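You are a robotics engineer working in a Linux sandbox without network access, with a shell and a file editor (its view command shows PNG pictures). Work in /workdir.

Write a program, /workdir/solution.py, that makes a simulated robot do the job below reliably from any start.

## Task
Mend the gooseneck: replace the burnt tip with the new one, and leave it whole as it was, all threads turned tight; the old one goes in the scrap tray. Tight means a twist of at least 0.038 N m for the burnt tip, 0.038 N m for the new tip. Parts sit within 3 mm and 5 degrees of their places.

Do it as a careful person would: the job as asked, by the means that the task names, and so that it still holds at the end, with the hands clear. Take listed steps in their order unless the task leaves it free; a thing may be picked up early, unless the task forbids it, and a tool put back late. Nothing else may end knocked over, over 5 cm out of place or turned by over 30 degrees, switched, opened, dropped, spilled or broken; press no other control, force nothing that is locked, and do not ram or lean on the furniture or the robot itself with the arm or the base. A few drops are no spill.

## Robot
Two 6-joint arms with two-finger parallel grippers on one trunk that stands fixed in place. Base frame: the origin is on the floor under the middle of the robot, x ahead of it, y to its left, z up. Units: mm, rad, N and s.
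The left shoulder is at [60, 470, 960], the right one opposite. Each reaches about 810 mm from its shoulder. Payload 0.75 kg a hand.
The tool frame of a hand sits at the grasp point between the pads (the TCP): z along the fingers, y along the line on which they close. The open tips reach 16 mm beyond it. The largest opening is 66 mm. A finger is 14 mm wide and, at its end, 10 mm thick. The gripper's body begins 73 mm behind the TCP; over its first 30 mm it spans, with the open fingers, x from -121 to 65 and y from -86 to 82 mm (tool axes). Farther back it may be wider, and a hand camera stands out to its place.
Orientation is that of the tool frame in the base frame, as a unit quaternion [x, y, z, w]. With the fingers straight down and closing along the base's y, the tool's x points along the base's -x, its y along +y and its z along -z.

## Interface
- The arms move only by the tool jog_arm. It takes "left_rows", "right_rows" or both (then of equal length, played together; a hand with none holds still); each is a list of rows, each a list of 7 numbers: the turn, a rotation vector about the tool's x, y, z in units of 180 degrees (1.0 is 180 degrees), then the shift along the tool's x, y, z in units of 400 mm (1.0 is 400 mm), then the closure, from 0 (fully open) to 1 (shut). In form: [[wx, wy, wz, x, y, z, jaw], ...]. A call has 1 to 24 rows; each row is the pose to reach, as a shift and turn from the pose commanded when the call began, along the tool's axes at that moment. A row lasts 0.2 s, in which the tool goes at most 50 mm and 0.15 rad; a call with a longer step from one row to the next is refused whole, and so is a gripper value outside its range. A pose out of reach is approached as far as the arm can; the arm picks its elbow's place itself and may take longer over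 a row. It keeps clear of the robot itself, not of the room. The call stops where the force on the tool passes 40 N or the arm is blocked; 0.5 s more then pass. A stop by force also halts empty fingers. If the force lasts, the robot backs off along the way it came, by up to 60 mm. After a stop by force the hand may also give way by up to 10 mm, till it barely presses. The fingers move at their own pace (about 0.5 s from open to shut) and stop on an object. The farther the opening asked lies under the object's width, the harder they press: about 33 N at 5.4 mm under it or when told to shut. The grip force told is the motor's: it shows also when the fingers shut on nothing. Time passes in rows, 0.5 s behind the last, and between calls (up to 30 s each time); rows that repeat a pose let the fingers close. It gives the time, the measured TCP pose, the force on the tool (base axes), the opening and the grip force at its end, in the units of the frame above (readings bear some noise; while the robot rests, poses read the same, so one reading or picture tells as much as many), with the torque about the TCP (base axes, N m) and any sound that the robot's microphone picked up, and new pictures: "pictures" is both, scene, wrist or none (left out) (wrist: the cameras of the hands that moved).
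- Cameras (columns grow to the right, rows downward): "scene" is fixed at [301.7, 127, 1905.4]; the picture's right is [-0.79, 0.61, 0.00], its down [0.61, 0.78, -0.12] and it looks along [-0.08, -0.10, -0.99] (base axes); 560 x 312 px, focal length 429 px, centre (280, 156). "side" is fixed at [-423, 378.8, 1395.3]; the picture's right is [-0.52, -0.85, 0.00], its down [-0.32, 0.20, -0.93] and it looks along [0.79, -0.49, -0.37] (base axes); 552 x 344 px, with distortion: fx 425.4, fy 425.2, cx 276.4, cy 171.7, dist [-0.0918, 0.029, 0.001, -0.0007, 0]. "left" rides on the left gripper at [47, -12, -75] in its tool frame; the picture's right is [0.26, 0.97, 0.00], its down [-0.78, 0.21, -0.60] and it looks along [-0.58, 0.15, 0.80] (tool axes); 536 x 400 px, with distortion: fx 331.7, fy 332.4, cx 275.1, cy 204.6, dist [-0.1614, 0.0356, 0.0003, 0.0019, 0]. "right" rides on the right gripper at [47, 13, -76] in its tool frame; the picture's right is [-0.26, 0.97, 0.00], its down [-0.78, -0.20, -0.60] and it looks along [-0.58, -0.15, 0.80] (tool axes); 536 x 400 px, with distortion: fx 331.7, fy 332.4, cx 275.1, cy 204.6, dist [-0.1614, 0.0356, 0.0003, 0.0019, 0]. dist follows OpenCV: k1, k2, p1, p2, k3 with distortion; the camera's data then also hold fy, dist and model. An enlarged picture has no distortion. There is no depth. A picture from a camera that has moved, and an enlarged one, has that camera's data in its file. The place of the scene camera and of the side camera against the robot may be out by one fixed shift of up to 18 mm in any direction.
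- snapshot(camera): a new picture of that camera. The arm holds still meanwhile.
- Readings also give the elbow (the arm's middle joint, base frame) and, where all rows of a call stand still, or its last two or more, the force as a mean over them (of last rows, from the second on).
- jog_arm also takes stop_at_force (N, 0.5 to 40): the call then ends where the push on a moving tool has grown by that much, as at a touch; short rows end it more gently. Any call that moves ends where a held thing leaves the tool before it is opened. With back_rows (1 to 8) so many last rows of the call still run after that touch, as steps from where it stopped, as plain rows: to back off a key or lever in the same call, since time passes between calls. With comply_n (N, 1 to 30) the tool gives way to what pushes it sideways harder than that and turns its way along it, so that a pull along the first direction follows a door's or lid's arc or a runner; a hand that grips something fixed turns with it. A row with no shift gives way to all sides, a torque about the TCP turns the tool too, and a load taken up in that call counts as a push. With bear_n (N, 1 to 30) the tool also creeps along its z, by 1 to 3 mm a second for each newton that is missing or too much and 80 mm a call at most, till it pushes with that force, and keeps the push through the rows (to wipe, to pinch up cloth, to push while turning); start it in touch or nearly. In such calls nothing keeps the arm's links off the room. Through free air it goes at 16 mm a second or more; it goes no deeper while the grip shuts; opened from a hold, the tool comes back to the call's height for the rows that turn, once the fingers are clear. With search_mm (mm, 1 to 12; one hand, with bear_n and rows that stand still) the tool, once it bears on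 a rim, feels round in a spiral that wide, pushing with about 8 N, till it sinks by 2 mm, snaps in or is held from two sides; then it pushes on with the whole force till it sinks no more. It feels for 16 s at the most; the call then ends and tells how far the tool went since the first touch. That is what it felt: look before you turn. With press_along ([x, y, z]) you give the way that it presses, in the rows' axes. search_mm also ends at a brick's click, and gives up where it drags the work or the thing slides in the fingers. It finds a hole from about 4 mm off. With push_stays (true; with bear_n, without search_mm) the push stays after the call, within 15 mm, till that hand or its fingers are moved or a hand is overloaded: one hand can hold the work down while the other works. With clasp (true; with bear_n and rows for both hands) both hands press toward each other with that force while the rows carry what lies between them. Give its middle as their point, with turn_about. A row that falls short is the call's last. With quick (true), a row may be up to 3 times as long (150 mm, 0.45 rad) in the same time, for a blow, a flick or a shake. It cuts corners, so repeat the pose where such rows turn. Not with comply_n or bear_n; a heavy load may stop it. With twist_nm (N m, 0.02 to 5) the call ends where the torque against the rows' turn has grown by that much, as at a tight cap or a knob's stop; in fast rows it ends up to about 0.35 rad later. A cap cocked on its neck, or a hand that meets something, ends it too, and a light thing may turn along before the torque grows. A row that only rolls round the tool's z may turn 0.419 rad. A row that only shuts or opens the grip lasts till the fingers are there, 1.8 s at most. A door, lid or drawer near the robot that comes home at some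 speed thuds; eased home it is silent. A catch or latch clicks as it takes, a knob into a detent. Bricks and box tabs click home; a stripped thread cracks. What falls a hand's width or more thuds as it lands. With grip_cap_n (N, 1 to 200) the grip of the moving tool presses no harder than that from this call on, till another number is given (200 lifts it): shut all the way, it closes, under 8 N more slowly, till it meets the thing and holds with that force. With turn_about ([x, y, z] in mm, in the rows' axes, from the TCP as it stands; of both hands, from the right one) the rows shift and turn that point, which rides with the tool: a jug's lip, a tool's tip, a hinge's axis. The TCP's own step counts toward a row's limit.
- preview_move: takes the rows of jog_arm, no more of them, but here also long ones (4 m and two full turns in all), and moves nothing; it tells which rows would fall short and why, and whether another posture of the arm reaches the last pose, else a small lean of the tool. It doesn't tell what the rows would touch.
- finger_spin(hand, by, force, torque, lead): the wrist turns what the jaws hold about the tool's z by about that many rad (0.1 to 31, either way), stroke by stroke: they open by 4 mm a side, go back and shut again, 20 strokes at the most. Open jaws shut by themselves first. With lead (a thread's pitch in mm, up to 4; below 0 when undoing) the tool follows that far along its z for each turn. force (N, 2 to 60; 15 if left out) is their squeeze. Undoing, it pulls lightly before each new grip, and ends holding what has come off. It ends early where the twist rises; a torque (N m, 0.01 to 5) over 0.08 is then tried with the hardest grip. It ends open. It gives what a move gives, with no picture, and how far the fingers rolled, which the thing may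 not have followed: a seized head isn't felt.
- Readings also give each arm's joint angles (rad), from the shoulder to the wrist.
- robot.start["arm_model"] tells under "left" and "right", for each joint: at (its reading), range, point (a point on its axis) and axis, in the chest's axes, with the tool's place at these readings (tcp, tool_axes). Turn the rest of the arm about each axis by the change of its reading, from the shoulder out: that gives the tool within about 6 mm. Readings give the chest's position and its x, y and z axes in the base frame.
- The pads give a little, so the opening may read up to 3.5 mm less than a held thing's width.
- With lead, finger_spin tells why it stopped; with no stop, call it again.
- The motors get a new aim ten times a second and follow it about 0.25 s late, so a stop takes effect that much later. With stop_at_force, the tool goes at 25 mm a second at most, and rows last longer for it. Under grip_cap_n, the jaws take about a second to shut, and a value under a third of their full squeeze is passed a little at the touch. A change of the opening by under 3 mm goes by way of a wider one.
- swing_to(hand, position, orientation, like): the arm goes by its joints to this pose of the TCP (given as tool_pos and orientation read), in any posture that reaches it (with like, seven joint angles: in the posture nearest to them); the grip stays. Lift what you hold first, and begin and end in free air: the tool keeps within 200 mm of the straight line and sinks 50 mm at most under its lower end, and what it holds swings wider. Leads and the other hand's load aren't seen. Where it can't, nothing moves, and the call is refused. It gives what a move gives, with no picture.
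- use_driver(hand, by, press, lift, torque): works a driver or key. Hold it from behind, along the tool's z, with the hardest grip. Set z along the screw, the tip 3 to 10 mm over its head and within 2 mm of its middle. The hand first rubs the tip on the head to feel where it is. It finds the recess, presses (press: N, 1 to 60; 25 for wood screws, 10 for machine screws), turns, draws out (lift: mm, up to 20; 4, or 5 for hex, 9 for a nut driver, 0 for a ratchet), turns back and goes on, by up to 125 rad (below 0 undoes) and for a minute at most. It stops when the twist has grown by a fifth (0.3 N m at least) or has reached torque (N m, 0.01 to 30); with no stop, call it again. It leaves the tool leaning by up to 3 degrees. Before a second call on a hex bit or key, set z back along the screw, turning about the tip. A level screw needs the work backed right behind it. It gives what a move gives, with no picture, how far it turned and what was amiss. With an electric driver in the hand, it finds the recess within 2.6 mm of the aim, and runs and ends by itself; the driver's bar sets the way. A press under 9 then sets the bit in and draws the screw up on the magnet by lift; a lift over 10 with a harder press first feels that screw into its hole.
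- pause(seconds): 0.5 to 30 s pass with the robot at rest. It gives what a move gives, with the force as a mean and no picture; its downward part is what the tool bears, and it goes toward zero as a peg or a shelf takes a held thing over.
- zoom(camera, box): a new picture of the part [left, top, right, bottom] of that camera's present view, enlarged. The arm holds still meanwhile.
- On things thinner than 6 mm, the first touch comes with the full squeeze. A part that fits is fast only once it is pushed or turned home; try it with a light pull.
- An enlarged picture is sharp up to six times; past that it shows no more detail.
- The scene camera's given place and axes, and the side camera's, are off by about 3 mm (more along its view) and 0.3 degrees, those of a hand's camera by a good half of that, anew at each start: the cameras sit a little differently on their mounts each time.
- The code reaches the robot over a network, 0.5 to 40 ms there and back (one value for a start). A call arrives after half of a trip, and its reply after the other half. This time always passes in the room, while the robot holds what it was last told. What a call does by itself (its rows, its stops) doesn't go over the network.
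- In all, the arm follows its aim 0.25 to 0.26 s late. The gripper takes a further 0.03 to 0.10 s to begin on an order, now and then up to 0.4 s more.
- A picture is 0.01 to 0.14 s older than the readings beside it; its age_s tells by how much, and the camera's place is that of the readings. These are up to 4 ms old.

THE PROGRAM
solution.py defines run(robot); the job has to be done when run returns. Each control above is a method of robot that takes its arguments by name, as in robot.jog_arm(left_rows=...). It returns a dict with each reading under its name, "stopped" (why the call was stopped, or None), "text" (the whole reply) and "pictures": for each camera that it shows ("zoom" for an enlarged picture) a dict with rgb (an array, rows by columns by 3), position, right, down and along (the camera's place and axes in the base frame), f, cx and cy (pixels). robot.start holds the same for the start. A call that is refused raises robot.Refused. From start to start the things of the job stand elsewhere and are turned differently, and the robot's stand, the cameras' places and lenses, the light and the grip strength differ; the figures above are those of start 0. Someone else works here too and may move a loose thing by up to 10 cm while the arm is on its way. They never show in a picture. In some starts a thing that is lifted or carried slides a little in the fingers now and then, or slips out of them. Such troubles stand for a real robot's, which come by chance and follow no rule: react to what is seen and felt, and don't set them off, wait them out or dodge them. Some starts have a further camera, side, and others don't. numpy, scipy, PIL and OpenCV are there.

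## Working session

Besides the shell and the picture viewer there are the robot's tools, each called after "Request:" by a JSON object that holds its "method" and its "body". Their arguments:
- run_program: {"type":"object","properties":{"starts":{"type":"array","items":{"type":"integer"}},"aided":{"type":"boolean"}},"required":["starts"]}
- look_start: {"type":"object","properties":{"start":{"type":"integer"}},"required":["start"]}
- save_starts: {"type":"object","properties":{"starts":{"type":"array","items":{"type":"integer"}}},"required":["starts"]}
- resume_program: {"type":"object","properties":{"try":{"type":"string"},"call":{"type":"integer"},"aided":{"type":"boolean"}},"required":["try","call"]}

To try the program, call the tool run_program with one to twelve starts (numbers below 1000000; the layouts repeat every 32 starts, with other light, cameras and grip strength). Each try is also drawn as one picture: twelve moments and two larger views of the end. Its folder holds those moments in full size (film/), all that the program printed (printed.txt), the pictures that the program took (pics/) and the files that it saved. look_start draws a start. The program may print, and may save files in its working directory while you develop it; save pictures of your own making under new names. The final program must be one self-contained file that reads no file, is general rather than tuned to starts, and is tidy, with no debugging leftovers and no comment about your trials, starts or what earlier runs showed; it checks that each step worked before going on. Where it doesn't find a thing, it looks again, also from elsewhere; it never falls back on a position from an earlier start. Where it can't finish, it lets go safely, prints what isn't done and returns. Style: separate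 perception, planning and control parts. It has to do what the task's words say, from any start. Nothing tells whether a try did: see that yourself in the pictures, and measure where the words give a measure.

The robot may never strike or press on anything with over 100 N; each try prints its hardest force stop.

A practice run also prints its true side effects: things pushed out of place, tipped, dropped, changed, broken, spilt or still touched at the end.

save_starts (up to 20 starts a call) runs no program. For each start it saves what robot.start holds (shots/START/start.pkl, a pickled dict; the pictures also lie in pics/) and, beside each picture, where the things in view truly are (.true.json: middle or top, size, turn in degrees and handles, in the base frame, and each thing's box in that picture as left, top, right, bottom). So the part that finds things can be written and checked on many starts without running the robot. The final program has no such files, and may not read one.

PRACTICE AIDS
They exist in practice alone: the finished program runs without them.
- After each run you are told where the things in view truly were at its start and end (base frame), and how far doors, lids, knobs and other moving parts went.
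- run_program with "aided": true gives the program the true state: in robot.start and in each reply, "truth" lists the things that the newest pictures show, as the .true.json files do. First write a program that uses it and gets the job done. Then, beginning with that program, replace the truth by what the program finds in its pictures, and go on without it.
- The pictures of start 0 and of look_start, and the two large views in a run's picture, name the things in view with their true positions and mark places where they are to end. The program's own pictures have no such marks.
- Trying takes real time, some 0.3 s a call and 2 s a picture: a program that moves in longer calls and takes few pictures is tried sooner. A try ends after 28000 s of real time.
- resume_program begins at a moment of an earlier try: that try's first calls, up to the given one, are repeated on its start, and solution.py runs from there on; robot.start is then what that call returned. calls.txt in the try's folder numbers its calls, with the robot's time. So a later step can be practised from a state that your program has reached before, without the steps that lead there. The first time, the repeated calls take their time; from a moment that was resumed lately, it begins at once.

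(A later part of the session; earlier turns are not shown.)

```bash
cd /workdir && cat src/a_geometry.py src/a_shapes.py src/j_room.py src/k_kin.py
```

```text
"""Mends the gooseneck of a welding torch: nozzle off, burnt tip to the scrap tray, new tip in, nozzle on.

The arms read their own pose only to some millimetres and degrees, so the hand cameras are located
against the hole pattern of the welding table, and all parts are measured in that frame.
Units: mm, rad, N.
"""
from dataclasses import dataclass, replace
from functools import lru_cache, partial
from itertools import chain, islice, product
from typing import Callable

import cv2
import numpy as np
from scipy import ndimage
from scipy.optimize import least_squares
from scipy.spatial.transform import Rotation

UP = np.array([0.0, 0.0, 1.0])


class Trouble(Exception):
    """A step cannot be done."""


class Mishap(Exception):
    """A step went wrong and may be tried again."""


# ======================================================================================================
# Geometry and known shapes
# ======================================================================================================

def unit(v):
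    v = np.asarray(v, float)
    return v / np.maximum(np.linalg.norm(v, axis=-1, keepdims=True), 1e-12)


def turn(vector):
    return Rotation.from_rotvec(vector).as_matrix()


def turn_of(matrix):
    return Rotation.from_matrix(matrix).as_rotvec()


def about(axis, angle):
    """Rotation matrices about the coordinate axis 0, 1 or 2."""
    i, j = (axis + 1) % 3, (axis + 2) % 3
    R = np.zeros(np.shape(angle) + (3, 3))
    R[..., axis, axis] = 1
    R[..., i, i] = R[..., j, j] = np.cos(angle)
    R[..., j, i], R[..., i, j] = np.sin(angle), -np.sin(angle)
    return R


def pose(rotation=np.eye(3), position=(0.0, 0.0, 0.0)):
    result = np.eye(4)
    result[:3, :3], result[:3, 3] = rotation, position
    return result


def inverse(T):
    return pose(T[:3, :3].T, -T[:3, :3].T @ T[:3, 3])


def moved(T, shift):
    return pose(T[:3, :3], T[:3, 3] + shift)


def apply(T, points):
    return np.asarray(points, float) @ T[:3, :3].T + T[:3, 3]


def level(angle):
    return np.array([np.cos(angle), np.sin(angle), 0.0])


def axis_frame(foot, axis):
    """A frame at the foot of a round part, z along it; y is level."""
    axis = unit(axis)
    side = np.cross(UP, axis)
    side = unit(side) if np.linalg.norm(side) > 1e-6 else np.array([0.0, 1.0, 0.0])
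    return pose(np.c_[np.cross(side, axis), side, axis], foot)


def lean_of(frame):
    """Angle between a frame's z and the vertical."""
    return np.arccos(np.clip(frame[2, 2], -1, 1))


def mesh(*axes):
    return np.stack(np.meshgrid(*axes), -1)


def grid(x, y, z=0.0):
    """All points with these coordinates, as a list."""
    return mesh(*map(np.atleast_1d, (x, y, z))).reshape(-1, 3).astype(float)


def spread(reach, step):
    """Evenly spaced values from -reach to reach."""
    return step * np.arange(-round(reach / step), round(reach / step) + 1)


def ramp(value, low, high):
    return np.clip((value - low) / (high - low), 0, 1)


def finger_sections(opening, side):
    """Corners of one finger's cross-sections from its end to the gripper's body, in the tool frame."""
    back = np.arange(0.0, 90.0, 5.0)[:, None, None]
    x = np.array([-1.3, 8.5, 8.5, -1.3])[:, None] + back * np.array([-0.41, 0.184, 0.184, -0.41])[:, None]
    y = np.array([0.0, 0.0, 1.4, 1.4])[:, None] + back * np.array([0.113, 0.113, 0.484, 0.484])[:, None]
    return np.concatenate([x, side * (opening / 2 + y), 16.0 - back + 0 * x], -1)
@dataclass(frozen=True, eq=False)
class Shape:
    """A round part: its radius over the height above its foot, and the circles that show as edges."""
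    heights: tuple
    radii: tuple
    rims: tuple

    @property
    def length(self):
        return self.heights[-1]

    @property
    def width(self):
        return 2 * max(self.radii)

    def radius(self, height):
        return np.interp(height, self.heights, self.radii, left=0, right=0)

    def middle(self, frame):
        return apply(frame, [0, 0, self.length / 2])

    def surface(self, frame, step=4.0):
        angle, height = mesh(np.arange(0, 2 * np.pi, 2 * step / self.width),
                             np.linspace(0, self.length, int(self.length / step) + 2)).reshape(-1, 2).T
        return apply(frame, around(angle, self.radius(height), height))

    def outline(self, frame, eye):
        """Points and tangents of the edges that are seen from the eye."""
        eye, step = apply(inverse(frame), eye), self.length / 48
        height = np.arange(step / 2, self.length, step)
        radius = self.radius(height)
        slope = (self.radius(height + 0.01) - self.radius(height - 0.01)) / 0.02
        cosine = (radius + slope * (eye[2] - height)) / max(np.hypot(*eye[:2]), 1e-6)
        height, radius, slope, cosine = (a[abs(cosine) < 1] for a in (height, radius, slope, cosine))
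        flanks = [np.arctan2(eye[1], eye[0]) + side * np.arccos(cosine) for side in (-1, 1)]
        points, tangents = [around(a, radius, height) for a in flanks], [around(a, slope, 1.0) for a in flanks]
        for height, radius in self.rims:
            angle = np.linspace(0, 2 * np.pi, max(int(6 * radius / step), 12) + 4)[1:]
            points.append(around(angle, radius, height))
            tangents.append(around(angle + np.pi / 2, 1.0, 0.0))
        points, tangents = np.concatenate(points), unit(np.concatenate(tangents))
        sight = points[:, None] + unit(eye - points)[:, None] * np.geomspace(0.5, self.length, 14)[:, None]
        seen = (np.hypot(sight[..., 0], sight[..., 1]) > self.radius(sight[..., 2]) - 0.05).all(1)
        return apply(frame, points[seen]), tangents[seen] @ frame[:3, :3].T


def around(angle, radius, height):
    return np.stack(np.broadcast_arrays(radius * np.cos(angle), radius * np.sin(angle), height), -1)


TIP = Shape((0, 2.0, 2.1, 8.1, 8.2, 29.1, 35.9, 36.3), (3, 3, 3.85, 3.85, 5.2, 5.2, 3.05, 2.4),
            ((0, 3), (8.3, 5.15), (35.9, 3.07), (36.3, 0.6)))
NOZZLE = Shape((0, 46, 65.1), (12, 12, 6.1), ((0.4, 12), (65.1, 6.1), (65.1, 4.05)))

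# The gooseneck in its own frame: origin on the table under the nozzle, y along the neck.
PLATE_SIZE, PLATE_MIDDLE = np.array([102.0, 154.0]), np.array([-21.0, 42.0, 8.0])
CLAMP_TOP = np.array([0.0, 92.0, 52.0])
NOZZLE_SEAT, TIP_SEAT, SOCKET_TOP, THREAD = 92.3, 118.2, 126.2, 4.5
TRAY_SIZE, TRAY_HEIGHT, TRAY_FLOOR = np.array([100.0, 75.0]), 24.0, 4.0
# ======================================================================================================
# Planning: what stands in the room
# ======================================================================================================

CLUTTER_HEIGHT = 45.0


@dataclass(eq=False)
class Part:
    """A loose or fitted round part, and the frame in which it was last known to be."""
    name: str
    shape: Shape
    colour: Callable
    seat: float                        # height of its foot when fitted
    grip_height: float
    frame: np.ndarray = None
    resting: bool = False              # still in that frame: neither held nor lost

    @property
    def middle(self):
        return self.shape.middle(self.frame)

    @property
    def lift(self):
        """How high the part is lifted from its place."""
        return self.shape.length + 10

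    def axis_points(self):
        return apply(self.frame, grid(0, 0, np.linspace(0.1, 1, 6) * self.shape.length))


def solid(frame, low, high, rounding=0.0):
    """A box between two corners in a frame, grown by a radius."""
    low, high = np.array(low, float), np.array(high, float)
    return frame @ pose(position=(low + high) / 2), (high - low) / 2, rounding


def rod(frame, start, end, radius):
    length = np.linalg.norm(np.subtract(end, start))
    return solid(frame @ axis_frame(start, np.subtract(end, start)), (0, 0, 0), (0, 0, length), radius)


def gooseneck_solids(frame):
    plate, bolt, clamp = ((-72, -35, 0), (30, 119, 8)), ((-9, -9, 8), (9, 9, 17)), ((-23, 70, 8), (23, 114, 52))
    flange, holder = ((-31, -130, 0), (-1, -66, 3)), ((-31, -113, 0), (-1, -83, 15))
    neck, nut = ((0, 0, 78), (0, 58, 40), 9), ((0, 52, 42), (0, 68, 33), 20)
    collar, diffuser = ((0, 0, 80), (0, 0, 84), 11.5), ((0, 0, 92), (0, 0, 118), 8.3)
    return ([solid(frame, *box) for box in (plate, bolt, clamp, flange, holder)]
            + [rod(frame, *line) for line in (neck, nut, collar, diffuser)])


def tray_solids(frame):
    x, y = TRAY_SIZE / 2 - 2
    walls = [((-x, -y), (x, -y)), ((-x, y), (x, y)), ((-x, -y), (-x, y)), ((x, -y), (x, y))]
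    return ([solid(frame, (*low, 0), (*high, TRAY_HEIGHT - 2), 3.0) for low, high in walls]
            + [solid(frame, (-x, -y, 0), (x, y, TRAY_FLOOR))])


class Obstacles:
    """Distances to the table and to the solids on it."""

    def __init__(self, table, solids):
        self.table = table
        frames, self.halves, self.roundings = (np.array(column) for column in zip(*solids))
        self.axes = frames[:, :3, :3].transpose(1, 0, 2).reshape(3, -1)
        self.offsets = np.einsum("si,sij->sj", frames[:, :3, 3], frames[:, :3, :3])

    def to_solids(self, points):
        beyond = abs((points @ self.axes).reshape(len(points), len(self.halves), 3) - self.offsets) - self.halves
        outside = np.maximum(beyond, 0)
        return (np.sqrt(np.einsum("nsi,nsi->ns", outside, outside)) - self.roundings).min(1)

    def distance(self, points):
        return np.minimum(self.to_solids(points), points[:, 2] - self.table.z)

    def ground(self, point):
        """Height of what lies under a point."""
        line = point - np.arange(0, point[2] - self.table.z + 1, 0.25)[:, None] * UP
        return line[np.argmax(self.distance(line) <= 0.1), 2]

    def blocks(self, eye, points):
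        """The share of the points that are hidden from the eye."""
        sight = points[:, None] + unit(eye - points)[:, None] * np.arange(4.0, 200.0, 4.0)[:, None]
        return (self.to_solids(sight.reshape(-1, 3)).reshape(len(points), -1).min(1) < 1.5).mean()


@dataclass
class Room:
    table: Table
    gooseneck: np.ndarray
    chart: Chart
    parts: list
    tray: np.ndarray = None

    def on_axis(self, height):
        """An upright frame on the axis of nozzle and tip."""
        return moved(self.gooseneck, height * UP)

    def on_neck(self, part):
        return np.linalg.norm((part.middle - self.gooseneck[:3, 3])[:2]) < 12 and part.middle[2] > self.table.z + 90

    def on_table(self, point):
        """Near the gooseneck or bare parts of the table, and not inside the clutter or the gooseneck's clamp."""
        marks = np.r_[self.chart.bare_squares, [self.gooseneck[:3, 3]]]
        near = np.linalg.norm((marks - point)[:, :2], axis=1).min() < 3.5 * HOLE_PITCH
        return near and self.obstacles(*self.parts).to_solids(np.r_[point[:2], self.table.z + 30][None])[0] > 0

    def taken(self, point):
        """Whether a part is known to rest at a point."""
        return any(part.resting and np.linalg.norm((point - part.middle)[:2]) < 10 for part in self.parts)

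    def bedded(self, part, frame):
        """A measured frame made to agree with what the part stands or lies on."""
        if lean_of(frame) < 0.08:
            frame = pose(turn(np.cross(frame[:3, 2], UP)) @ frame[:3, :3], frame[:3, 3])
        gap = part.shape.surface(frame, 2.0)[:, 2].min() - self.obstacles(*self.parts).ground(part.shape.middle(frame))
        return moved(frame, -gap * UP) if abs(gap) < 2.5 else frame

    def in_tray(self, part):
        x, y, z = apply(inverse(self.tray), part.middle)
        return abs(x) < TRAY_SIZE[0] / 2 - 5 and abs(y) < TRAY_SIZE[1] / 2 - 5 and z < TRAY_HEIGHT + 5

    def obstacles(self, *ignored):
        solids = gooseneck_solids(self.gooseneck) + ([] if self.tray is None else tray_solids(self.tray))
        solids += [solid(frame, (*-size / 2, 0), (*size / 2, CLUTTER_HEIGHT), 4.0) for frame, size in self.chart.clutter]
        for part in self.parts:
            if part.resting and part not in ignored:
                radius = part.shape.width / 2
                solids.append(rod(part.frame, (0, 0, radius / 2), (0, 0, part.shape.length - 0.8 * radius), radius))
        return Obstacles(self.table, solids)

    def free_spots(self, part, shoulders):
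        """Other bare places for a part, with a cost that grows where they are cramped, lonely or far away."""
        spots = self.chart.bare_squares
        room = self.obstacles(part).to_solids(spots + 3 * UP)
        neighbours = (np.linalg.norm(spots[:, None] - spots, axis=-1) < 1.5 * HOLE_PITCH).sum(1)
        way = np.linalg.norm(spots - self.gooseneck[:3, 3], axis=1)
        reach = np.max([np.linalg.norm((spots - shoulder)[:, :2], axis=1) for shoulder in shoulders], 0)
        costs = np.maximum(55 - room, 0) / 40 + (9 - neighbours) * 0.04 + way / 400 + np.maximum(reach - 540, 0) / 100
        elsewhere = np.linalg.norm((spots - part.middle)[:, :2], axis=1) > 12
        return [(costs[k] - costs.min(), spots[k]) for k in np.argsort(costs) if room[k] > 28 and elsewhere[k]]

    def tray_places(self):
        """Frames just over the tray's floor from which a tip, let go, tips over inside it; with costs."""
        places = []
        for lean, azimuth, gap in grid([0.45, 0.8, np.pi / 2], spread(np.pi, np.pi / 8)[1:], [4, 9, 14]):
            foot = (TRAY_FLOOR + gap + 6 * lean) * UP - 13 * level(azimuth)
            axis = np.cos(lean) * UP + np.sin(lean) * level(azimuth)
            places.append((gap / 20, self.tray @ axis_frame(foot, axis)))
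        return places
# ======================================================================================================
# Planning: the arms' kinematics
# ======================================================================================================

class Kinematics:
    """Closed-form kinematics of one arm: waist, shoulder, elbow and a roll-pitch-roll wrist."""

    JOINTS = [0, 1, 3, 4, 5, 6]

    def __init__(self, start, side):
        model = start["arm_model"][side]
        mirror = np.sign(model["axis"][0][2])
        self.signs = np.array([mirror, 1, 1, mirror, 1, mirror])
        points, at = np.array(model["point"]), self.angles(model["at"])
        upper, fore = points[3] - points[1], points[5] - points[3]
        self.shoulder = np.array(start["chest position"]) + points[1] @ np.array(start["chest axes"])
        self.upper, self.fore = np.linalg.norm(upper), np.linalg.norm(fore)
        self.hand = np.linalg.norm(np.array(model["tcp"]) - points[5])
        self.straight = np.arctan2(upper @ level(at[0]), upper[2]) - at[1]
        self.limits = np.sort(np.array(model["range"])[self.JOINTS] * self.signs[:, None])

    def angles(self, reading):
        """The six angles of a joint reading, counted the same way round on both arms."""
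        return np.array(reading)[self.JOINTS] * self.signs

    def links(self, q):
        """Elbow, wrist and tool pose at the joint angles q."""
        waist = about(2, q[0])
        fore = waist @ about(1, q[1] + q[2])
        elbow = self.shoulder + self.upper * (waist @ about(1, q[1] + self.straight))[:, 2]
        wrist = elbow + self.fore * fore[:, 2]
        tool = fore @ about(2, q[3]) @ about(1, q[4]) @ about(2, q[5])
        return elbow, wrist, pose(tool, wrist + self.hand * tool[:, 2])

    def forward(self, q):
        return self.links(q)[2]

    def jacobian(self, q):
        here = self.forward(q)
        steps = [self.forward(q + step) for step in 1e-5 * np.eye(6)]
        return np.array([np.r_[T[:3, 3] - here[:3, 3], turn_of(T[:3, :3] @ here[:3, :3].T)] for T in steps]).T / 1e-5

    def inverse(self, T, roll_near=0.0):
        """Joint angles with the elbow up; the arm is straight where the pose is too far."""
        x, y, z = T[:3, 3] - self.hand * T[:3, 2] - self.shoulder
        out = np.hypot(x, y)
        cosine = (out ** 2 + z ** 2 - self.upper ** 2 - self.fore ** 2) / (2 * self.upper * self.fore)
        bend = np.arccos(np.clip(cosine, -1, 1))
        slope = np.arctan2(out, z) - np.arctan2(self.fore * np.sin(bend), self.upper + self.fore * np.cos(bend))
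        waist = np.arctan2(y, x)
        R = (about(2, waist) @ about(1, slope + bend)).T @ T[:3, :3]
        roll = roll_near + (np.arctan2(R[2, 1], -R[2, 0]) - roll_near + np.pi) % (2 * np.pi) - np.pi
        return np.array([waist, slope - self.straight, bend + self.straight,
                         np.arctan2(R[1, 2], R[0, 2]), np.arccos(np.clip(R[2, 2], -1, 1)), roll])

    def bend(self, q):
        return q[2] - self.straight

    def comfortable(self, q):
        """Clear of the joints' ends, of the straight elbow and of the straight wrist."""
        inside = (q > self.limits[:, 0] + 0.08).all() and (q < self.limits[:, 1] - 0.08).all()
        return inside and self.bend(q) > 0.3 and q[4] > 0.3 and abs(q[3]) < 1.6
```

```bash
cd /workdir && cat src/l_plan.py src/l_z_errand.py
```

```text
# ======================================================================================================
# Planning: views, grasps, places and routes
# ======================================================================================================

PAD, FINGER_END = 6.0, 16.0            # middle of the pads and end of the fingers along the tool's z
PLAY = 16.0                            # how much wider than a part the fingers open
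ROLL = 2.85                            # the wrist's roll to either side
STRIDE = np.array([0.065, 0.065, 0.08, 0.1, 0.1, 0.12])        # of the joints in one row
SPIN_ANGLES = np.radians(np.arange(-180, 180, 15))
SPINS = np.array([pose(R) for R in about(2, SPIN_ANGLES)])

# Styles of grasp: cost, shift along the part as a share of its length, depth between the pads, play.
PLAIN_GRASP = [(0.0, 0.0, PAD, PLAY)]
CRAMPED_GRASPS = [(abs(along) + (depth - PAD) / 20 + (PLAY - play) / 30, along, depth, play)
                  for along in (0.0, -0.23, 0.17) for depth in (PAD, 13.0) for play in (PLAY, 6.0)]


@lru_cache
def hand_points(opening):
    """Points on a hand's surface in the tool frame, and the gap that each must keep."""
    points = []
    for back in (0, 4, 9, 15, 22, 30, 39, 49, 61, 74, 88):
        x = np.linspace(min(-7.0, -1.3 - 0.41 * back), 7.5 + 0.2 * back, 3 + back // 25)
        y = opening / 2 + np.linspace(0, max(10.0, 1.4 + 0.484 * back), 2 + back // 25)
        points += [grid(x, side * y, FINGER_END - back) for side in (-1, 1)]
    for low, high in (((-32, -86, -110), (32, 86, -73)), ((0, -35, -110), (65, 35, -73)),
                      ((-121, -28, -135), (0, 28, -85))):
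        block = grid(*(np.linspace(a, b, int((b - a) / 13) + 2) for a, b in zip(low, high)))
        points.append(block[((block == low) | (block == high)).any(1)])
    points = np.concatenate(points)
    return points, np.interp(FINGER_END - points[:, 2], (0, 15, 60, 89), (0.3, 1.5, 4.0, 5.0))


@dataclass
class Stop:
    """A pose for the tool, and the pose in free air from which it is reached."""
    cost: float
    tool: np.ndarray
    hover: np.ndarray
    joints: np.ndarray                 # at the hover pose
    opening: float = None


def cheapest(options, build):
    """The cheapest Stop built from (least cost, ...) options, or None."""
    best = None
    for cost, *option in sorted(options, key=lambda option: option[0]):
        if best and cost >= best.cost:
            break
        stop = build(*option)
        if stop and (not best or cost + stop.cost < best.cost):
            best = replace(stop, cost=cost + stop.cost)
    return best


class Planner:
    """Plans for one hand among the present obstacles."""

    def __init__(self, hand, room, *ignored):
        self.hand, self.room, self.obstacles = hand, room, room.obstacles(*ignored)

    def clearance(self, q, opening, load=None):
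        """The least gap to spare round arm and hand, and round the points of a load in the tool frame."""
        elbow, wrist, tool = self.hand.links(q)
        points, gaps = hand_points(round(opening))
        if load is not None:
            points, gaps = np.r_[points, load], np.r_[gaps, np.zeros(len(load))]
        arm = np.r_[np.linspace(elbow, wrist, 16), np.linspace(wrist, apply(tool, [0, 0, -125]), 5)]
        points, gaps = np.r_[apply(tool, points), arm], np.r_[gaps, np.full(len(arm), 46.0)]
        low = points[:, 2] - gaps < self.room.table.z + 190
        return (self.obstacles.distance(points[low]) - gaps[low]).min(initial=30.0)

    def stop(self, tool, way, opening, load=None):
        """A Stop if the tool can go straight between this pose and one that is shifted by way."""
        hand, gaps, q = self.hand, [], np.zeros(6)
        for share in (0, 0.12, 0.4, 0.7, 1):
            q = hand.joints_for(moved(tool, share * way), q[5])
            gaps.append(self.clearance(q, opening, load if share > 0.2 else None) if hand.kin.comfortable(q) else -1)
            if gaps[-1] < 3 * share:
                return None
        strain = max(0.7 - hand.kin.bend(q), 0) + 0.03 * abs(q[5]) + 0.1 * abs(q[3])
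        return Stop(strain + 0.12 * max(5 - min(gaps[1:]), 0), tool, moved(tool, way), q, opening)

    def place(self, part, hold, frames, keep_turn=False):
        """The best Stop that brings the held part to one of the (cost, frame) options, turned about its axis."""
        options = []
        for cost, frame in frames:
            tools = frame @ SPINS @ inverse(hold)
            lean = np.arccos(np.clip(-tools[:, 2, 2], -1, 1))
            costs = cost + 0.5 * lean + keep_turn * abs(SPIN_ANGLES)
            options += list(zip(costs[lean < 1.1], tools[lean < 1.1]))
        return cheapest(options, lambda tool: self.stop(tool, part.lift * UP, part.shape.width + PLAY))

    def grasp_poses(self, part, height, depth):
        """Tilt, spin and tool pose of the grasps at a height on a part, with its axis at a depth between the pads."""
        frame = part.frame if lean_of(part.frame) < 0.1 else axis_frame(part.frame[:3, 3], part.frame[:3, 2])
        ground = min(self.obstacles.ground(part.middle), part.shape.surface(frame)[:, 2].min())
        ends = grid([-7, 7.5], (part.shape.width + PLAY) / 2 * np.array([-1, 1]), FINGER_END)
        for tilt in range(-140, 141, 5):
            for spin, R in enumerate(frame[:3, :3] @ SPINS[:, :3, :3] @ about(1, np.pi + np.radians(tilt))):
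                if R[2, 2] < -0.5 and abs(R[2, 1]) < 0.15:
                    tool = pose(R, apply(frame, height * UP) - depth * R[:, 2])
                    yield tilt, spin, moved(tool, max(ground + 0.6 - apply(tool, ends)[:, 2].min(), 0) * UP)

    def grasp(self, part, use, keep_turn=False, styles=PLAIN_GRASP):
        """The best Stop for a grasp from which use(hold) finds a way on."""
        options, onward, surface = [], {}, part.shape.surface(part.frame, step=8.0)
        for cost, along, depth, play in styles:
            for tilt, spin, tool in self.grasp_poses(part, part.grip_height + along * part.shape.length, depth):
                kind, lean = (along, depth, tilt, spin * keep_turn), np.pi - lean_of(tool)
                options.append((cost + lean, kind, tool, part.lift * UP, part.shape.width + play))
                if lean > 0.5:
                    slant = part.lift * (0.7 * UP - unit(tool[:3, 2] * [1, 1, 0]))
                    options.append((cost + lean + 0.3, kind, tool, slant, part.shape.width + play))

        def build(kind, tool, way, opening):
            stop = onward.get(kind, True) and self.stop(tool, way, opening, apply(inverse(tool), surface))
            if stop and kind not in onward:
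                onward[kind] = use(inverse(tool) @ part.frame)
            if not stop or not onward[kind]:
                return None
            hidden = self.obstacles.blocks((stop.hover @ self.hand.mount)[:3, 3], part.axis_points())
            return replace(stop, cost=stop.cost + onward[kind].cost + hidden)

        return cheapest(options, build)

    def upright(self, position, most_lean):
        """A tool pose pointing down, leaning outward no more than the reach needs; None beyond most_lean degrees."""
        outward = about(2, np.arctan2(*(position - self.hand.shoulder)[1::-1]))
        tools = (pose(outward @ about(1, np.pi - np.radians(lean)), position) for lean in np.arange(0, most_lean, 0.5))
        return next((T for T in tools if self.hand.kin.bend(self.hand.joints_for(T)) > 0.33), None)

    def on_axis(self, height, most_lean, rolled=0.0):
        """A Stop with the tool at a height on the gooseneck's axis and the wrist rolled by an angle."""
        position, roll = self.room.on_axis(height)[:3, 3], pose(about(2, rolled + self.hand.errors[5]))
        above, hover = self.upright(position + 12 * UP, most_lean), self.upright(position + 42 * UP, 20)
        if above is None or hover is None:
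            raise Trouble("the gooseneck is out of reach")
        return Stop(0.0, moved(above, -12 * UP) @ roll, hover @ roll, self.hand.joints_for(hover @ roll, rolled))

    def way_up(self):
        """A tool pose straight above the present one that is clear of everything, as far as the arm reaches."""
        hand = self.hand
        load = hand.held and hand.held.shape.surface(hand.hold, step=8.0)
        for rise in range(0, 110, 10):
            tool = moved(hand.tool, rise * UP)
            q = hand.joints_for(tool, hand.q[5])
            if self.clearance(q, hand.opening, load) > 15 or hand.kin.bend(q) < 0.15:
                break
        return tool

    def view(self, points, others, screens):
        """Joint angles for a clear look at the points, from another side than the given eyes."""
        hand, target, options = self.hand, points.mean(0), []
        for azimuth, lean, distance in grid(np.radians(range(0, 360, 20)), [-0.15, 0.1, 0.35], [210, 270, 340, 420]):
            R = about(2, azimuth) @ about(1, np.pi - lean)
            along = R @ hand.mount[:3, 2]
            alike = max((along @ unit(target - eye) for eye in others), default=0.0)
            tool = pose(R, target - distance * along - R @ hand.mount[:3, 3])
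            options.append((distance / 400 + abs(lean) * 0.3 + 4 * max(alike - 0.65, 0), tool))

        def build(tool):
            q = hand.joints_for(tool)
            near_body = tool[0, 3] < hand.shoulder[0] + 125
            if near_body or not hand.kin.comfortable(q) or self.clearance(q, FULL_OPENING) < 25:
                return None
            hidden = screens.blocks((tool @ hand.mount)[:3, 3], points)
            return Stop(3 * hidden + 0.1 * abs(q - hand.q).max(), tool, tool, q)

        best = cheapest(options, build)
        return best and best.joints

    def route(self, goal, load):
        """Joint angles along a way to the goal that lifts the hand as far as the obstacles ask."""
        hand = self.hand

        def raised(q):
            ways = [q]
            for rise in (50, 110, 170):
                higher = hand.joints_for(moved(hand.pose_at(q), rise * UP), q[5])
                ways.append(higher if hand.kin.comfortable(higher) else ways[-1] - [0, 0.12, 0, 0, 0, 0])
            return ways

        opening = hand.opening
        wanted = min(15.0, self.clearance(hand.q, opening, load) - 2, self.clearance(goal, opening, load) - 2)
        outs, ins, tried = raised(hand.q), raised(goal), []
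        for out, into in sorted(np.ndindex(4, 4), key=sum):
            corners = outs[:out + 1] + ins[into::-1]
            path = np.concatenate([np.linspace(a, b, int((abs(b - a) / STRIDE).max()) + 2)[1:]
                                   for a, b in zip(corners, corners[1:])])
            between = np.concatenate([np.linspace(a, b, 4)[1:] for a, b in zip([hand.q, *path], path)])
            tried.append((min(self.clearance(q, opening, load) for q in between), path))
            if tried[-1][0] >= wanted:
                break
        gap, path = max(tried, key=lambda option: option[0])
        if gap < min(wanted, 0):
            raise Trouble("there is no clear way for the arm")
        return list(path)
class Errand:
    """Plans how a part gets into the worker's fingers for a use, by way of the table where one grasp does not do.

    A use is a function of a hand and a hold that gives the Stop where the held part is wanted, or None.
    """

    def __init__(self, room, worker, helper, part, use, keep_turn=False):
        self.room, self.worker, self.helper = room, worker, helper
        self.part, self.use, self.keep_turn = part, use, keep_turn
        self.known_places = {}

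    def grasp(self, hand, frame, use, **options):
        return Planner(hand, self.room, self.part).grasp(replace(self.part, frame=frame), partial(use, hand), **options)

    def stand(self, hand, hold):
        """The use that stands the part where the worker can take it for its own use."""
        def places():
            for cost, spot in self.room.free_spots(self.part, [hand.shoulder, self.worker.shoulder])[:24]:
                frame = pose(self.room.gooseneck[:3, :3], spot)
                yield cost, frame, self.grasp(self.worker, frame, self.use)
        return self.put_down(hand, hold, "standing", places())

    def lay(self, hand, hold):
        """The use that lays the part with its nose toward the worker's shoulder, so that it can be stood up."""
        def places():
            shape, spots = self.part.shape, self.room.free_spots(self.part, [hand.shoulder, self.worker.shoulder])
            for (cost, spot), swerve in product(spots[:12], (0.0, -0.6, 0.6)):
                axis = level(np.arctan2(*(self.worker.shoulder - spot)[1::-1]) + swerve)
                frame = axis_frame(spot + (shape.width / 2 + 0.5) * UP - shape.length / 2 * axis, axis)
                yield cost, frame, self.grasp(self.worker, frame, self.stand)
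        return self.put_down(hand, hold, "lying", places())

    def leave(self, hand, hold):
        """The use that lets the part go just over a bare place, turned as it is now."""
        frame = hand.tool @ hold
        under = np.r_[self.part.shape.middle(frame)[:2], self.part.shape.surface(frame)[:, 2].min()]
        frames = [(cost + gap / 4, moved(frame, spot - under + gap * UP))
                  for cost, spot in self.room.free_spots(self.part, [hand.shoulder])[:12] for gap in (0, 6, 14)]
        return Planner(hand, self.room, self.part).place(self.part, hold, frames, keep_turn=True)

    def put_down(self, hand, hold, posture, places):
        """The best Stop at one of the first few (cost, frame, onward Stop) places that have a way on."""
        key = hand, posture, self.room.tray.tobytes(), self.part.frame.tobytes()
        if key not in self.known_places:
            self.known_places[key] = list(islice((place for place in places if place[2]), 6))
        frames = [(cost + 0.5 * onward.cost + gap / 2, moved(frame, gap * UP))
                  for cost, frame, onward in self.known_places[key] for gap in (0, 3)]
        return Planner(hand, self.room, self.part).place(self.part, hold, frames)

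    def way_down(self, hand):
        """The best use that the grasp allows for getting the held part on the table."""
        return next((use for use in (self.stand, self.lay) if use(hand, hand.hold)), self.leave)

    def next_grasp(self):
        """The hand and the grasp that serve the use, or else bring the part a step nearer to it."""
        frame, hands = self.part.frame, (self.worker, self.helper)
        stop = self.grasp(self.worker, frame, self.use, keep_turn=self.keep_turn)
        if stop:
            return self.worker, stop
        for use, styles in ((self.stand, PLAIN_GRASP), (self.lay, PLAIN_GRASP), (self.lay, CRAMPED_GRASPS)):
            options = [(hand, self.grasp(hand, frame, use, styles=styles)) for hand in hands]
            options = [(hand, stop) for hand, stop in options if stop]
            if options:
                return min(options, key=lambda option: option[1].cost + 0.5 * (option[0] is self.helper))
        raise Trouble(f"the {self.part.name} lies where it cannot be grasped")
```

```bash
cd /workdir && cat src/m_hand.py src/n_scout.py
```

```text
# ======================================================================================================
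# Control: one arm with its gripper and camera
# ======================================================================================================

FULL_OPENING = 66.0
PARKED = np.array([0.0, -0.33, 1.59, 0.0, 1.9, 0.0])
SAG = np.array([0.0, 0.017, 0.008, 0.0, 0.001, 0.0])               # how far a joint hangs beyond its aim
SLACK = np.array([0.0022, 0.014, 0.007, 0.002, 0.0015, 0.0035])    # how far friction lets it trail its aim


class Hand:
    """Moves one arm through its joint friction and keeps track of where its tool truly is."""

    def __init__(self, robot, side, table):
        self.robot, self.side, self.table = robot, side, table
        self.kin = Kinematics(robot.start, side)
        self.errors = np.zeros(9)      # true minus read: six joint angles, then the base's place
        self.doubt = np.diag(np.array([0.02, 0.02, 0.025, 0.015, 0.045, 0.015, 12, 12, 12]) ** 2)
        self.located = False           # the errors have been measured
        self.adrift = True             # the pose that the robot is commanded to is not known exactly
        self.closure = 0.0
        self.held = self.hold = None   # the part in the fingers and its frame in the tool frame
        self.snapped = False           # something was heard to snap home
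        self.read(robot.start)
        self.looked_at, self.aim = self.reading, self.reading - SAG
        view = View(robot.start["pictures"][side])
        self.mount = find_mount(view, inverse(self.kin.forward(self.reading)) @ view.T, self.opening)

    def read(self, reply):
        self.reading = self.kin.angles(reply[self.side + "_joint angles"])
        self.read_place = np.array(reply[self.side + "_tool_pos"])
        self.opening = reply[self.side + "_gripper_width"]
        self.force = np.array(reply[self.side + "_wrist_force"])
        self.torque = np.array(reply[self.side + "_wrist_torque"])
        self.snapped |= any(sound in str(reply.get("heard")) for sound in ("snap", "click"))
        return reply

    @property
    def q(self):
        return self.reading + self.errors[:6]

    @property
    def tool(self):
        return self.pose_at(self.q)

    @property
    def parked(self):
        return abs(self.reading - PARKED).max() < 0.1

    @property
    def shoulder(self):
        return self.kin.shoulder + self.errors[6:]

    def links(self, q):
        elbow, wrist, tool = self.kin.links(q)
        return elbow + self.errors[6:], wrist + self.errors[6:], moved(tool, self.errors[6:])

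    def pose_at(self, q):
        return self.links(q)[2]

    def joints_for(self, T, roll_near=0.0):
        return self.kin.inverse(moved(T, -self.errors[6:]), roll_near)

    # ---- seeing

    def picture(self, picture, sides=(-1, 1)):
        view = View(picture, self.tool @ self.mount)
        for side in sides:
            view.hide(apply(self.tool, finger_sections(self.opening, side).reshape(-1, 3)))
        return view

    def look(self):
        """Takes a picture and, where it shows enough of the table, corrects the tool's pose by it."""
        self.come_to_rest()
        view = self.picture(self.robot.snapshot(camera=self.side)["pictures"][self.side])
        if self.held:
            view.hide(self.held.shape.surface(self.tool @ self.hold), margin=8)
        expected = view.T
        view.aligned = self.located and align_finely(view, self.table)
        if not view.aligned:
            view.T = expected
            view.aligned = align_roughly(view, self.table) and align_finely(view, self.table)
            if self.located and np.linalg.norm(view.eye - expected[:3, 3]) > 0.4 * HOLE_PITCH:
                view.aligned = False
        if view.aligned:
            self.learn(view.T @ inverse(self.mount))
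        view.T = self.tool @ self.mount
        self.last_view = view
        return view

    def enlarge(self, point, radius, sides=(-1, 1)):
        """An enlarged picture round a point, taken from the pose of the last look."""
        view = self.last_view
        half = view.size / view.size[1] * np.clip(radius * view.scale(point), view.size[1] / 12, view.size[1] / 2)
        middle = np.clip(view.project(point), half, view.size - half)
        box = [int(value) for value in np.rint(np.r_[middle - half, middle + half])]
        return self.picture(self.robot.zoom(camera=self.side, box=box)["pictures"]["zoom"], sides)

    def learn(self, seen):
        """Kalman update of the reading errors by a measured tool pose."""
        way = self.reading - self.looked_at
        travel = np.linalg.norm(way[:3]) + 0.3 * np.linalg.norm(way[3:5])
        self.doubt += np.diag(np.r_[np.full(6, 0.002 + 0.006 * travel), np.full(3, 0.2 + travel)] ** 2)
        prior = self.errors
        for _ in range(3):
            H = np.c_[self.kin.jacobian(self.q), np.eye(6, 3)]
            miss = np.r_[seen[:3, 3] - self.tool[:3, 3], turn_of(seen[:3, :3] @ self.tool[:3, :3].T)]
            gain = self.doubt @ H.T @ np.linalg.inv(H @ self.doubt @ H.T + np.diag([0.02] * 3 + [1e-4] * 3) ** 2)
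            self.errors = prior + gain @ (miss + H @ (self.errors - prior))
        self.doubt = (np.eye(9) - gain @ H) @ self.doubt
        self.looked_at, self.located = self.reading, True

    # ---- moving

    def swing(self, aim):
        """Goes to motor aims by an absolute command, after which the commanded pose is known again."""
        T, like = self.kin.forward(aim), np.zeros(7)
        like[self.kin.JOINTS] = aim * self.kin.signs
        self.read(self.robot.swing_to(hand=self.side, position=T[:3, 3].tolist(), like=like.tolist(),
                                      orientation=Rotation.from_matrix(T[:3, :3]).as_quat().tolist()))
        self.aim, self.adrift = aim, False

    def send(self, aims):
        """Plays motor aims as rows; steps too long for a row are split."""
        steps, last = [], self.aim
        for aim in aims:
            step = inverse(self.kin.forward(last)) @ self.kin.forward(aim)
            limit = 0.14 if (aim - last)[:5].any() else 0.4
            count = int(max(np.linalg.norm(step[:3, 3]) / 44, np.linalg.norm(turn_of(step[:3, :3])) / limit,
                            abs(aim - last).max() / 0.4)) + 1
            steps += list(np.linspace(last, aim, count + 1)[1:])
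            last = aim
        for batch in np.array_split(steps, -(-len(steps) // 24)):
            start = inverse(self.kin.forward(self.aim))
            rows = [[*(turn_of(T[:3, :3]) / np.pi).tolist(), *(T[:3, 3] / 400).tolist(), self.closure]
                    for T in (start @ self.kin.forward(aim) for aim in batch)]
            reply = self.read(self.robot.jog_arm(**{self.side + "_rows": rows}))
            self.aim = batch[-1]
            if reply.get("stopped") or "out of reach" in reply["text"] or abs(self.reading - self.aim).max() > 0.2:
                self.aim, self.adrift = self.reading - SAG, True
                raise Mishap(f"the {self.side} arm was stopped: {reply.get('stopped') or 'it fell short'}")
            if self.held and self.opening < self.held.shape.width / 2:
                raise Mishap(f"the {self.held.name} slipped out of the fingers")

    def follow(self, path, rest=True, extra=np.zeros((2, 6))):
        """Leads the joints along a path, aiming ahead of each by its friction and an extra for either way.

        With rest, the aims then go back to where they no longer push.
        """
        anchor, heading, aims = self.q, np.zeros(6), []
        for q in path:
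            moving = abs(q - anchor) > 0.0008
            heading, anchor = np.where(moving, np.sign(q - anchor), heading), np.where(moving, q, anchor)
            lead = heading * SLACK + (heading > 0) * extra[0] + (heading < 0) * extra[1]
            aims.append(q - self.errors[:6] - SAG + lead)
        self.send(aims + ([aims[-1], aims[-1], aims[-1] - lead] if rest else []))
        return heading

    def slide(self, goal, pace=20.0, **options):
        """Moves the tool in a straight line, pace mm a row."""
        start, q, path = self.tool, self.q, []
        spin, shift = turn_of(goal[:3, :3] @ start[:3, :3].T), goal[:3, 3] - start[:3, 3]
        count = int(max(np.linalg.norm(shift) / pace, np.linalg.norm(spin) / 0.1)) + 1
        for share in np.linspace(0, 1, count + 1)[1:]:
            q = self.joints_for(pose(turn(spin * share) @ start[:3, :3], start[:3, 3] + shift * share), q[5])
            path.append(q)
        return self.follow(path, **options)

    def settle(self, goal, sideways=0.6, height=1.0, tries=6):
        """Corrects the tool's place until it is within the tolerances; gives what is left."""
        extra = np.zeros((2, 6))
        for _ in range(tries):
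            miss = self.tool[:3, 3] - goal[:3, 3]
            if np.hypot(*miss[:2]) < sideways and abs(miss[2]) < height:
                break
            heading = self.slide(goal, pace=6.0, extra=extra)
            behind = np.clip(self.joints_for(goal, self.q[5]) - self.q, -0.008, 0.008)
            extra += 0.7 * behind * np.array([heading > 0, heading < 0])
        return self.tool[:3, 3] - goal[:3, 3]

    def roll(self, angle):
        """Turns only the last joint, and gives the twist that then holds it back."""
        self.send([np.r_[self.aim[:5], angle]])
        return abs(self.torque @ self.tool[:3, 2])

    def grip(self, opening):
        self.closure = float(np.clip(1 - opening / FULL_OPENING, 0, 1))
        self.send([self.aim])

    def release(self, opening):
        """Opens the fingers; the held part rests where it was held."""
        part, self.held = self.held, None
        if part:
            part.frame, part.resting = self.tool @ self.hold, True
        self.grip(opening)

    def wait(self, seconds):
        self.read(self.robot.pause(seconds=seconds))

    def come_to_rest(self):
        """Waits while the arm still creeps."""
        for _ in range(8):
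            before = self.read_place
            self.wait(0.5)
            if np.linalg.norm(self.read_place - before) < 0.25:
                return
# ======================================================================================================
# Control: going to look
# ======================================================================================================

AHEAD = np.array([500.0, 0.0, 860.0])      # roughly the middle of the work top


class Scout:
    """Moves the cameras about and keeps the model of the room up to date."""

    def __init__(self, robot):
        self.robot = robot
        self.scene = View(robot.start["pictures"]["scene"])
        self.table = find_table(self.scene, AHEAD)
        self.hands = [Hand(robot, side, self.table) for side in ("left", "right")]
        self.room = self.first_overview = None

    def other(self, hand):
        return self.hands[1 - self.hands.index(hand)]

    def holder(self, part):
        return next((hand for hand in self.hands if hand.held is part), None)

    def travel(self, hand, joints):
        load = hand.held and hand.held.shape.surface(hand.hold, step=8.0)
        hand.follow(Planner(hand, self.room).route(joints, load) if self.room else [joints])

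    def park(self):
        for hand in self.hands:
            if hand.located and not hand.parked:
                self.travel(hand, PARKED + hand.errors[:6])
            if hand.adrift or not hand.parked:
                hand.swing(PARKED - SAG)

    def overview(self):
        """The scene camera's picture at twice its size, with the arms out of the way."""
        self.park()
        width, height = (int(size) // 2 for size in self.scene.size)
        tiles = [[self.robot.zoom(camera="scene", box=[x, y, x + width, y + height])["pictures"]["zoom"]
                  for x in (0, width)] for y in (0, height)]
        return View({**tiles[0][0], "rgb": np.vstack([np.hstack([tile["rgb"] for tile in row]) for row in tiles])})

    def sweep(self, hand, target):
        """Views from a safe height toward a target and to both sides of it."""
        heading = np.arctan2(*(target - hand.shoulder)[1::-1])
        for turned, out in ((0, 330), (-0.45, 330), (0.45, 330), (-0.2, 430), (0.25, 430)):
            place = np.r_[(hand.shoulder + out * level(heading + turned))[:2], self.table.z + 260]
            self.travel(hand, hand.joints_for(pose(about(2, heading + turned) @ about(1, np.pi), place)))
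            view = hand.look()
            if view.aligned:
                yield view

    def take_over(self, hand):
        """Parks the other hand; a hand's first look settles which hole is which by the gooseneck's plate."""
        if not self.other(hand).parked:
            self.park()
        if hand.located:
            return
        for view in self.sweep(hand, self.room.gooseneck[:3, 3]):
            seen = find_gooseneck(view, self.table, self.room.gooseneck[:3, 3], 80)
            if seen is not None:
                jump = self.table.nearest_hole(self.table.at([0, 0]) + self.room.gooseneck[:3, 3] - seen[:3, 3])
                hand.errors[6:] += jump - self.table.at([0, 0])
                view.T = hand.tool @ hand.mount
                self.room.chart.add_squares(view)
                return
        raise Trouble(f"the {hand.side} camera does not make out the table")

    def nearest_hand(self, point):
        return min(self.hands, key=lambda hand: np.linalg.norm((point - hand.shoulder)[:2]) - 300 * hand.located)

    def survey(self, nozzle, burnt_tip, new_tip):
        """Builds the model of the room and gives the hand that is to do the job."""
        overview = self.first_overview = self.overview()
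        views = chain([overview], *(self.sweep(hand, AHEAD) for hand in self.hands))
        frames = (find_gooseneck(view, self.table, AHEAD, 450) for view in views)
        frame = next((frame for frame in frames if frame is not None), None)
        if frame is None:
            raise Trouble("the gooseneck is nowhere to be seen")
        near = frame[:3, 3]
        self.room = room = Room(self.table, frame, Chart(self.table, near), [nozzle, burnt_tip, new_tip])
        room.chart.add_squares(overview)
        room.chart.add_clutter(overview)
        nozzle.frame, nozzle.resting = room.on_axis(NOZZLE_SEAT), True
        self.find_tray(overview)
        hand = min(self.hands, key=lambda hand: np.linalg.norm(0.9 * near + 0.1 * room.tray[:3, 3] - hand.shoulder))
        self.take_over(hand)
        room.chart.add_clutter(hand.last_view)
        if not self.find_on_neck(hand, nozzle, reach=12, heights=[0.0]):
            raise Mishap("the nozzle is not seen on the gooseneck")
        room.gooseneck = pose(frame[:3, :3], np.r_[nozzle.frame[:2, 3], self.table.z])
        nozzle.frame = room.on_axis(NOZZLE_SEAT)
        burnt_tip.frame, burnt_tip.resting = room.on_axis(TIP_SEAT), True
        self.find(new_tip)
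        return hand

    def searching_views(self, near, overview=None):
        """The overview, then views from the hands all round a place."""
        yield overview or self.overview()
        hand, eyes = self.nearest_hand(near), []
        self.take_over(hand)
        for _ in range(3):
            if self.go_and_look(hand, near[None] + 25 * UP, eyes):
                yield hand.last_view
        for hand in sorted(self.hands, key=lambda other: other is not hand):
            self.take_over(hand)
            yield from self.sweep(hand, self.room.gooseneck[:3, 3])

    def find_tray(self, overview=None):
        near = self.room.gooseneck[:3, 3]
        for view in self.searching_views(near, overview):
            self.room.tray = find_tray(view, self.table, near, 500)
            if self.room.tray is not None:
                return
        raise Trouble("the scrap tray is nowhere to be seen")

    def check_tray(self, view):
        """Follows the tray if this view shows it somewhere else. Tells whether it shows it."""
        tray = self.room.tray
        seen = find_tray(view, self.table, tray[:3, 3], 130)
        if seen is None:
            return shows_tray(view, tray)
        if np.linalg.norm(seen[:3, 3] - tray[:3, 3]) > (5 if tray_share(view, seen) > 0.6 else 25):
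            self.room.tray = seen
        return True

    def go_and_look(self, hand, points, eyes, *ignored):
        """Looks at points from another side than the eyes before. Tells whether the view can be used."""
        joints = Planner(hand, self.room).view(points, eyes, self.room.obstacles(*ignored))
        if joints is None:
            return False
        if not hand.held and hand.closure > 0:
            hand.grip(FULL_OPENING)
        self.travel(hand, joints)
        view = hand.look()
        eyes.append(view.eye)
        if view.aligned:
            self.room.chart.add_squares(view)
        return view.aligned

    def close_pairs(self, hand, part, points, radius):
        """Pairs of enlarged views of the points where a part may be."""
        eyes, views = [], []
        for _ in range(4):
            if self.go_and_look(hand, points, eyes, part):
                views.append(hand.enlarge(points.mean(0), radius))
                if len(views) > 1:
                    yield views[-2:]

    def find_on_neck(self, hand, part, reach=3, heights=None):
        """Measures a part that sits on the gooseneck, at any depth. Tells whether it is there."""
        seat, length = self.room.on_axis(part.seat), part.shape.length
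        points = apply(seat, grid(0, 0, np.linspace(0.5, 1.2, 4) * length))
        for views in islice(self.close_pairs(hand, part, points, 0.55 * length + 12), 2):
            finder = RoundFinder(views, part.shape, part.colour)
            fit = finder.upright(seat, reach, heights or np.arange(-1.5, 0.4 * length, 1.5))
            if finder.proves(fit):
                part.frame, part.resting = fit.frame, True
                return True
        return False

    def hide_others(self, view, part):
        """Keeps the parts whose places are known from being taken for this one."""
        for other in self.room.parts:
            if other.resting and other is not part:
                view.hide(other.shape.surface(other.frame), margin=2)
        return view

    def leads(self, part, near, possible):
        """Places where a part may be. If it is lost, those where the overview has changed come first."""
        lost = part.frame is not None
        overview = self.overview() if lost else self.first_overview
        if lost:
            change = changes(overview, self.first_overview)
            spread_change = ndimage.maximum_filter(change, 25)

            def likely(point):
                unchanged = overview.shows(point) and sample(spread_change, overview.project(point)) < 0.5
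                return possible(point) and not (unchanged and np.linalg.norm(point - near) > 40)

            overview.hide(NOZZLE.surface(self.room.on_axis(NOZZLE_SEAT)))
            finder = RoundFinder([self.hide_others(overview, part)], part.shape, lambda view: change)
            yield from finder.candidates(self.table, near, 400, possible)[:3]
        for accept in (likely if lost else possible, possible):
            for view in self.searching_views(near, overview):
                yield from RoundFinder([view], part.shape, part.colour).candidates(self.table, near, 400, accept)[:2]
            overview = None

    def find(self, part):
        """Searches for a part whose place is not known."""
        room, refuted = self.room, []
        if part.resting or self.holder(part):
            return
        near = room.gooseneck[:3, 3] if part.frame is None else np.r_[part.middle[:2], self.table.z]
        if part.frame is not None and room.on_neck(part) and self.find_on_neck(self.nearest_hand(near), part):
            return

        def possible(point):
            refuted_twice = sum(np.linalg.norm((point - other)[:2]) < 12 for other in refuted) > 1
            return room.on_table(point) and not room.taken(point) and not refuted_twice

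        for middle in self.leads(part, near, possible):
            if possible(middle) and self.measure(part, middle):
                return
            refuted.append(middle)
        raise Trouble(f"the {part.name} is nowhere to be seen")

    def measure(self, part, middle, reach=12):
        """Measures a part that may rest within a reach of a point. Tells whether it is there."""
        hand, length = self.nearest_hand(middle), part.shape.length
        self.take_over(hand)
        points = np.r_[middle[:2], self.table.z + 13] + length / 4 * np.r_[np.eye(3), -np.eye(2, 3)]
        points = points[self.room.obstacles(part).distance(points) > 3]
        if not len(points):
            return False
        for views in islice(self.close_pairs(hand, part, points, 0.55 * length + reach), 2):
            self.check_tray(hand.last_view)
            finder = RoundFinder([self.hide_others(view, part) for view in views], part.shape, part.colour)
            fit = finder.loose(middle, self.table)
            if finder.proves(fit) and not self.room.taken(part.shape.middle(fit.frame)):
                part.frame, part.resting = self.room.bedded(part, fit.frame), True
                return True
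        return False

    def confirm(self, hand, part):
        """Measures a part again from the hand that hovers over it. Tells whether it is still there."""
        hand.look()
        finder = RoundFinder([hand.enlarge(part.middle, 0.55 * part.shape.length + 6)], part.shape, part.colour)
        fit = finder.nearby(part.frame)
        part.resting = finder.proves(fit)
        if part.resting:
            part.frame = fit.frame
        return part.resting

    def check_hold(self, hand):
        """Corrects the tool's pose by the table and measures how the held part sits in the fingers."""
        hand.look()
        part, frame, near_finger = hand.held, hand.tool @ hand.hold, np.sign(hand.mount[1, 3])
        view = hand.enlarge(part.shape.middle(frame), 0.5 * part.shape.length + 4, [near_finger])
        fit = RoundFinder([view], part.shape, part.colour).held(frame, hand.tool[:3, :3])
        if fit.share > 0.4:
            hand.hold = inverse(hand.tool) @ fit.frame
```

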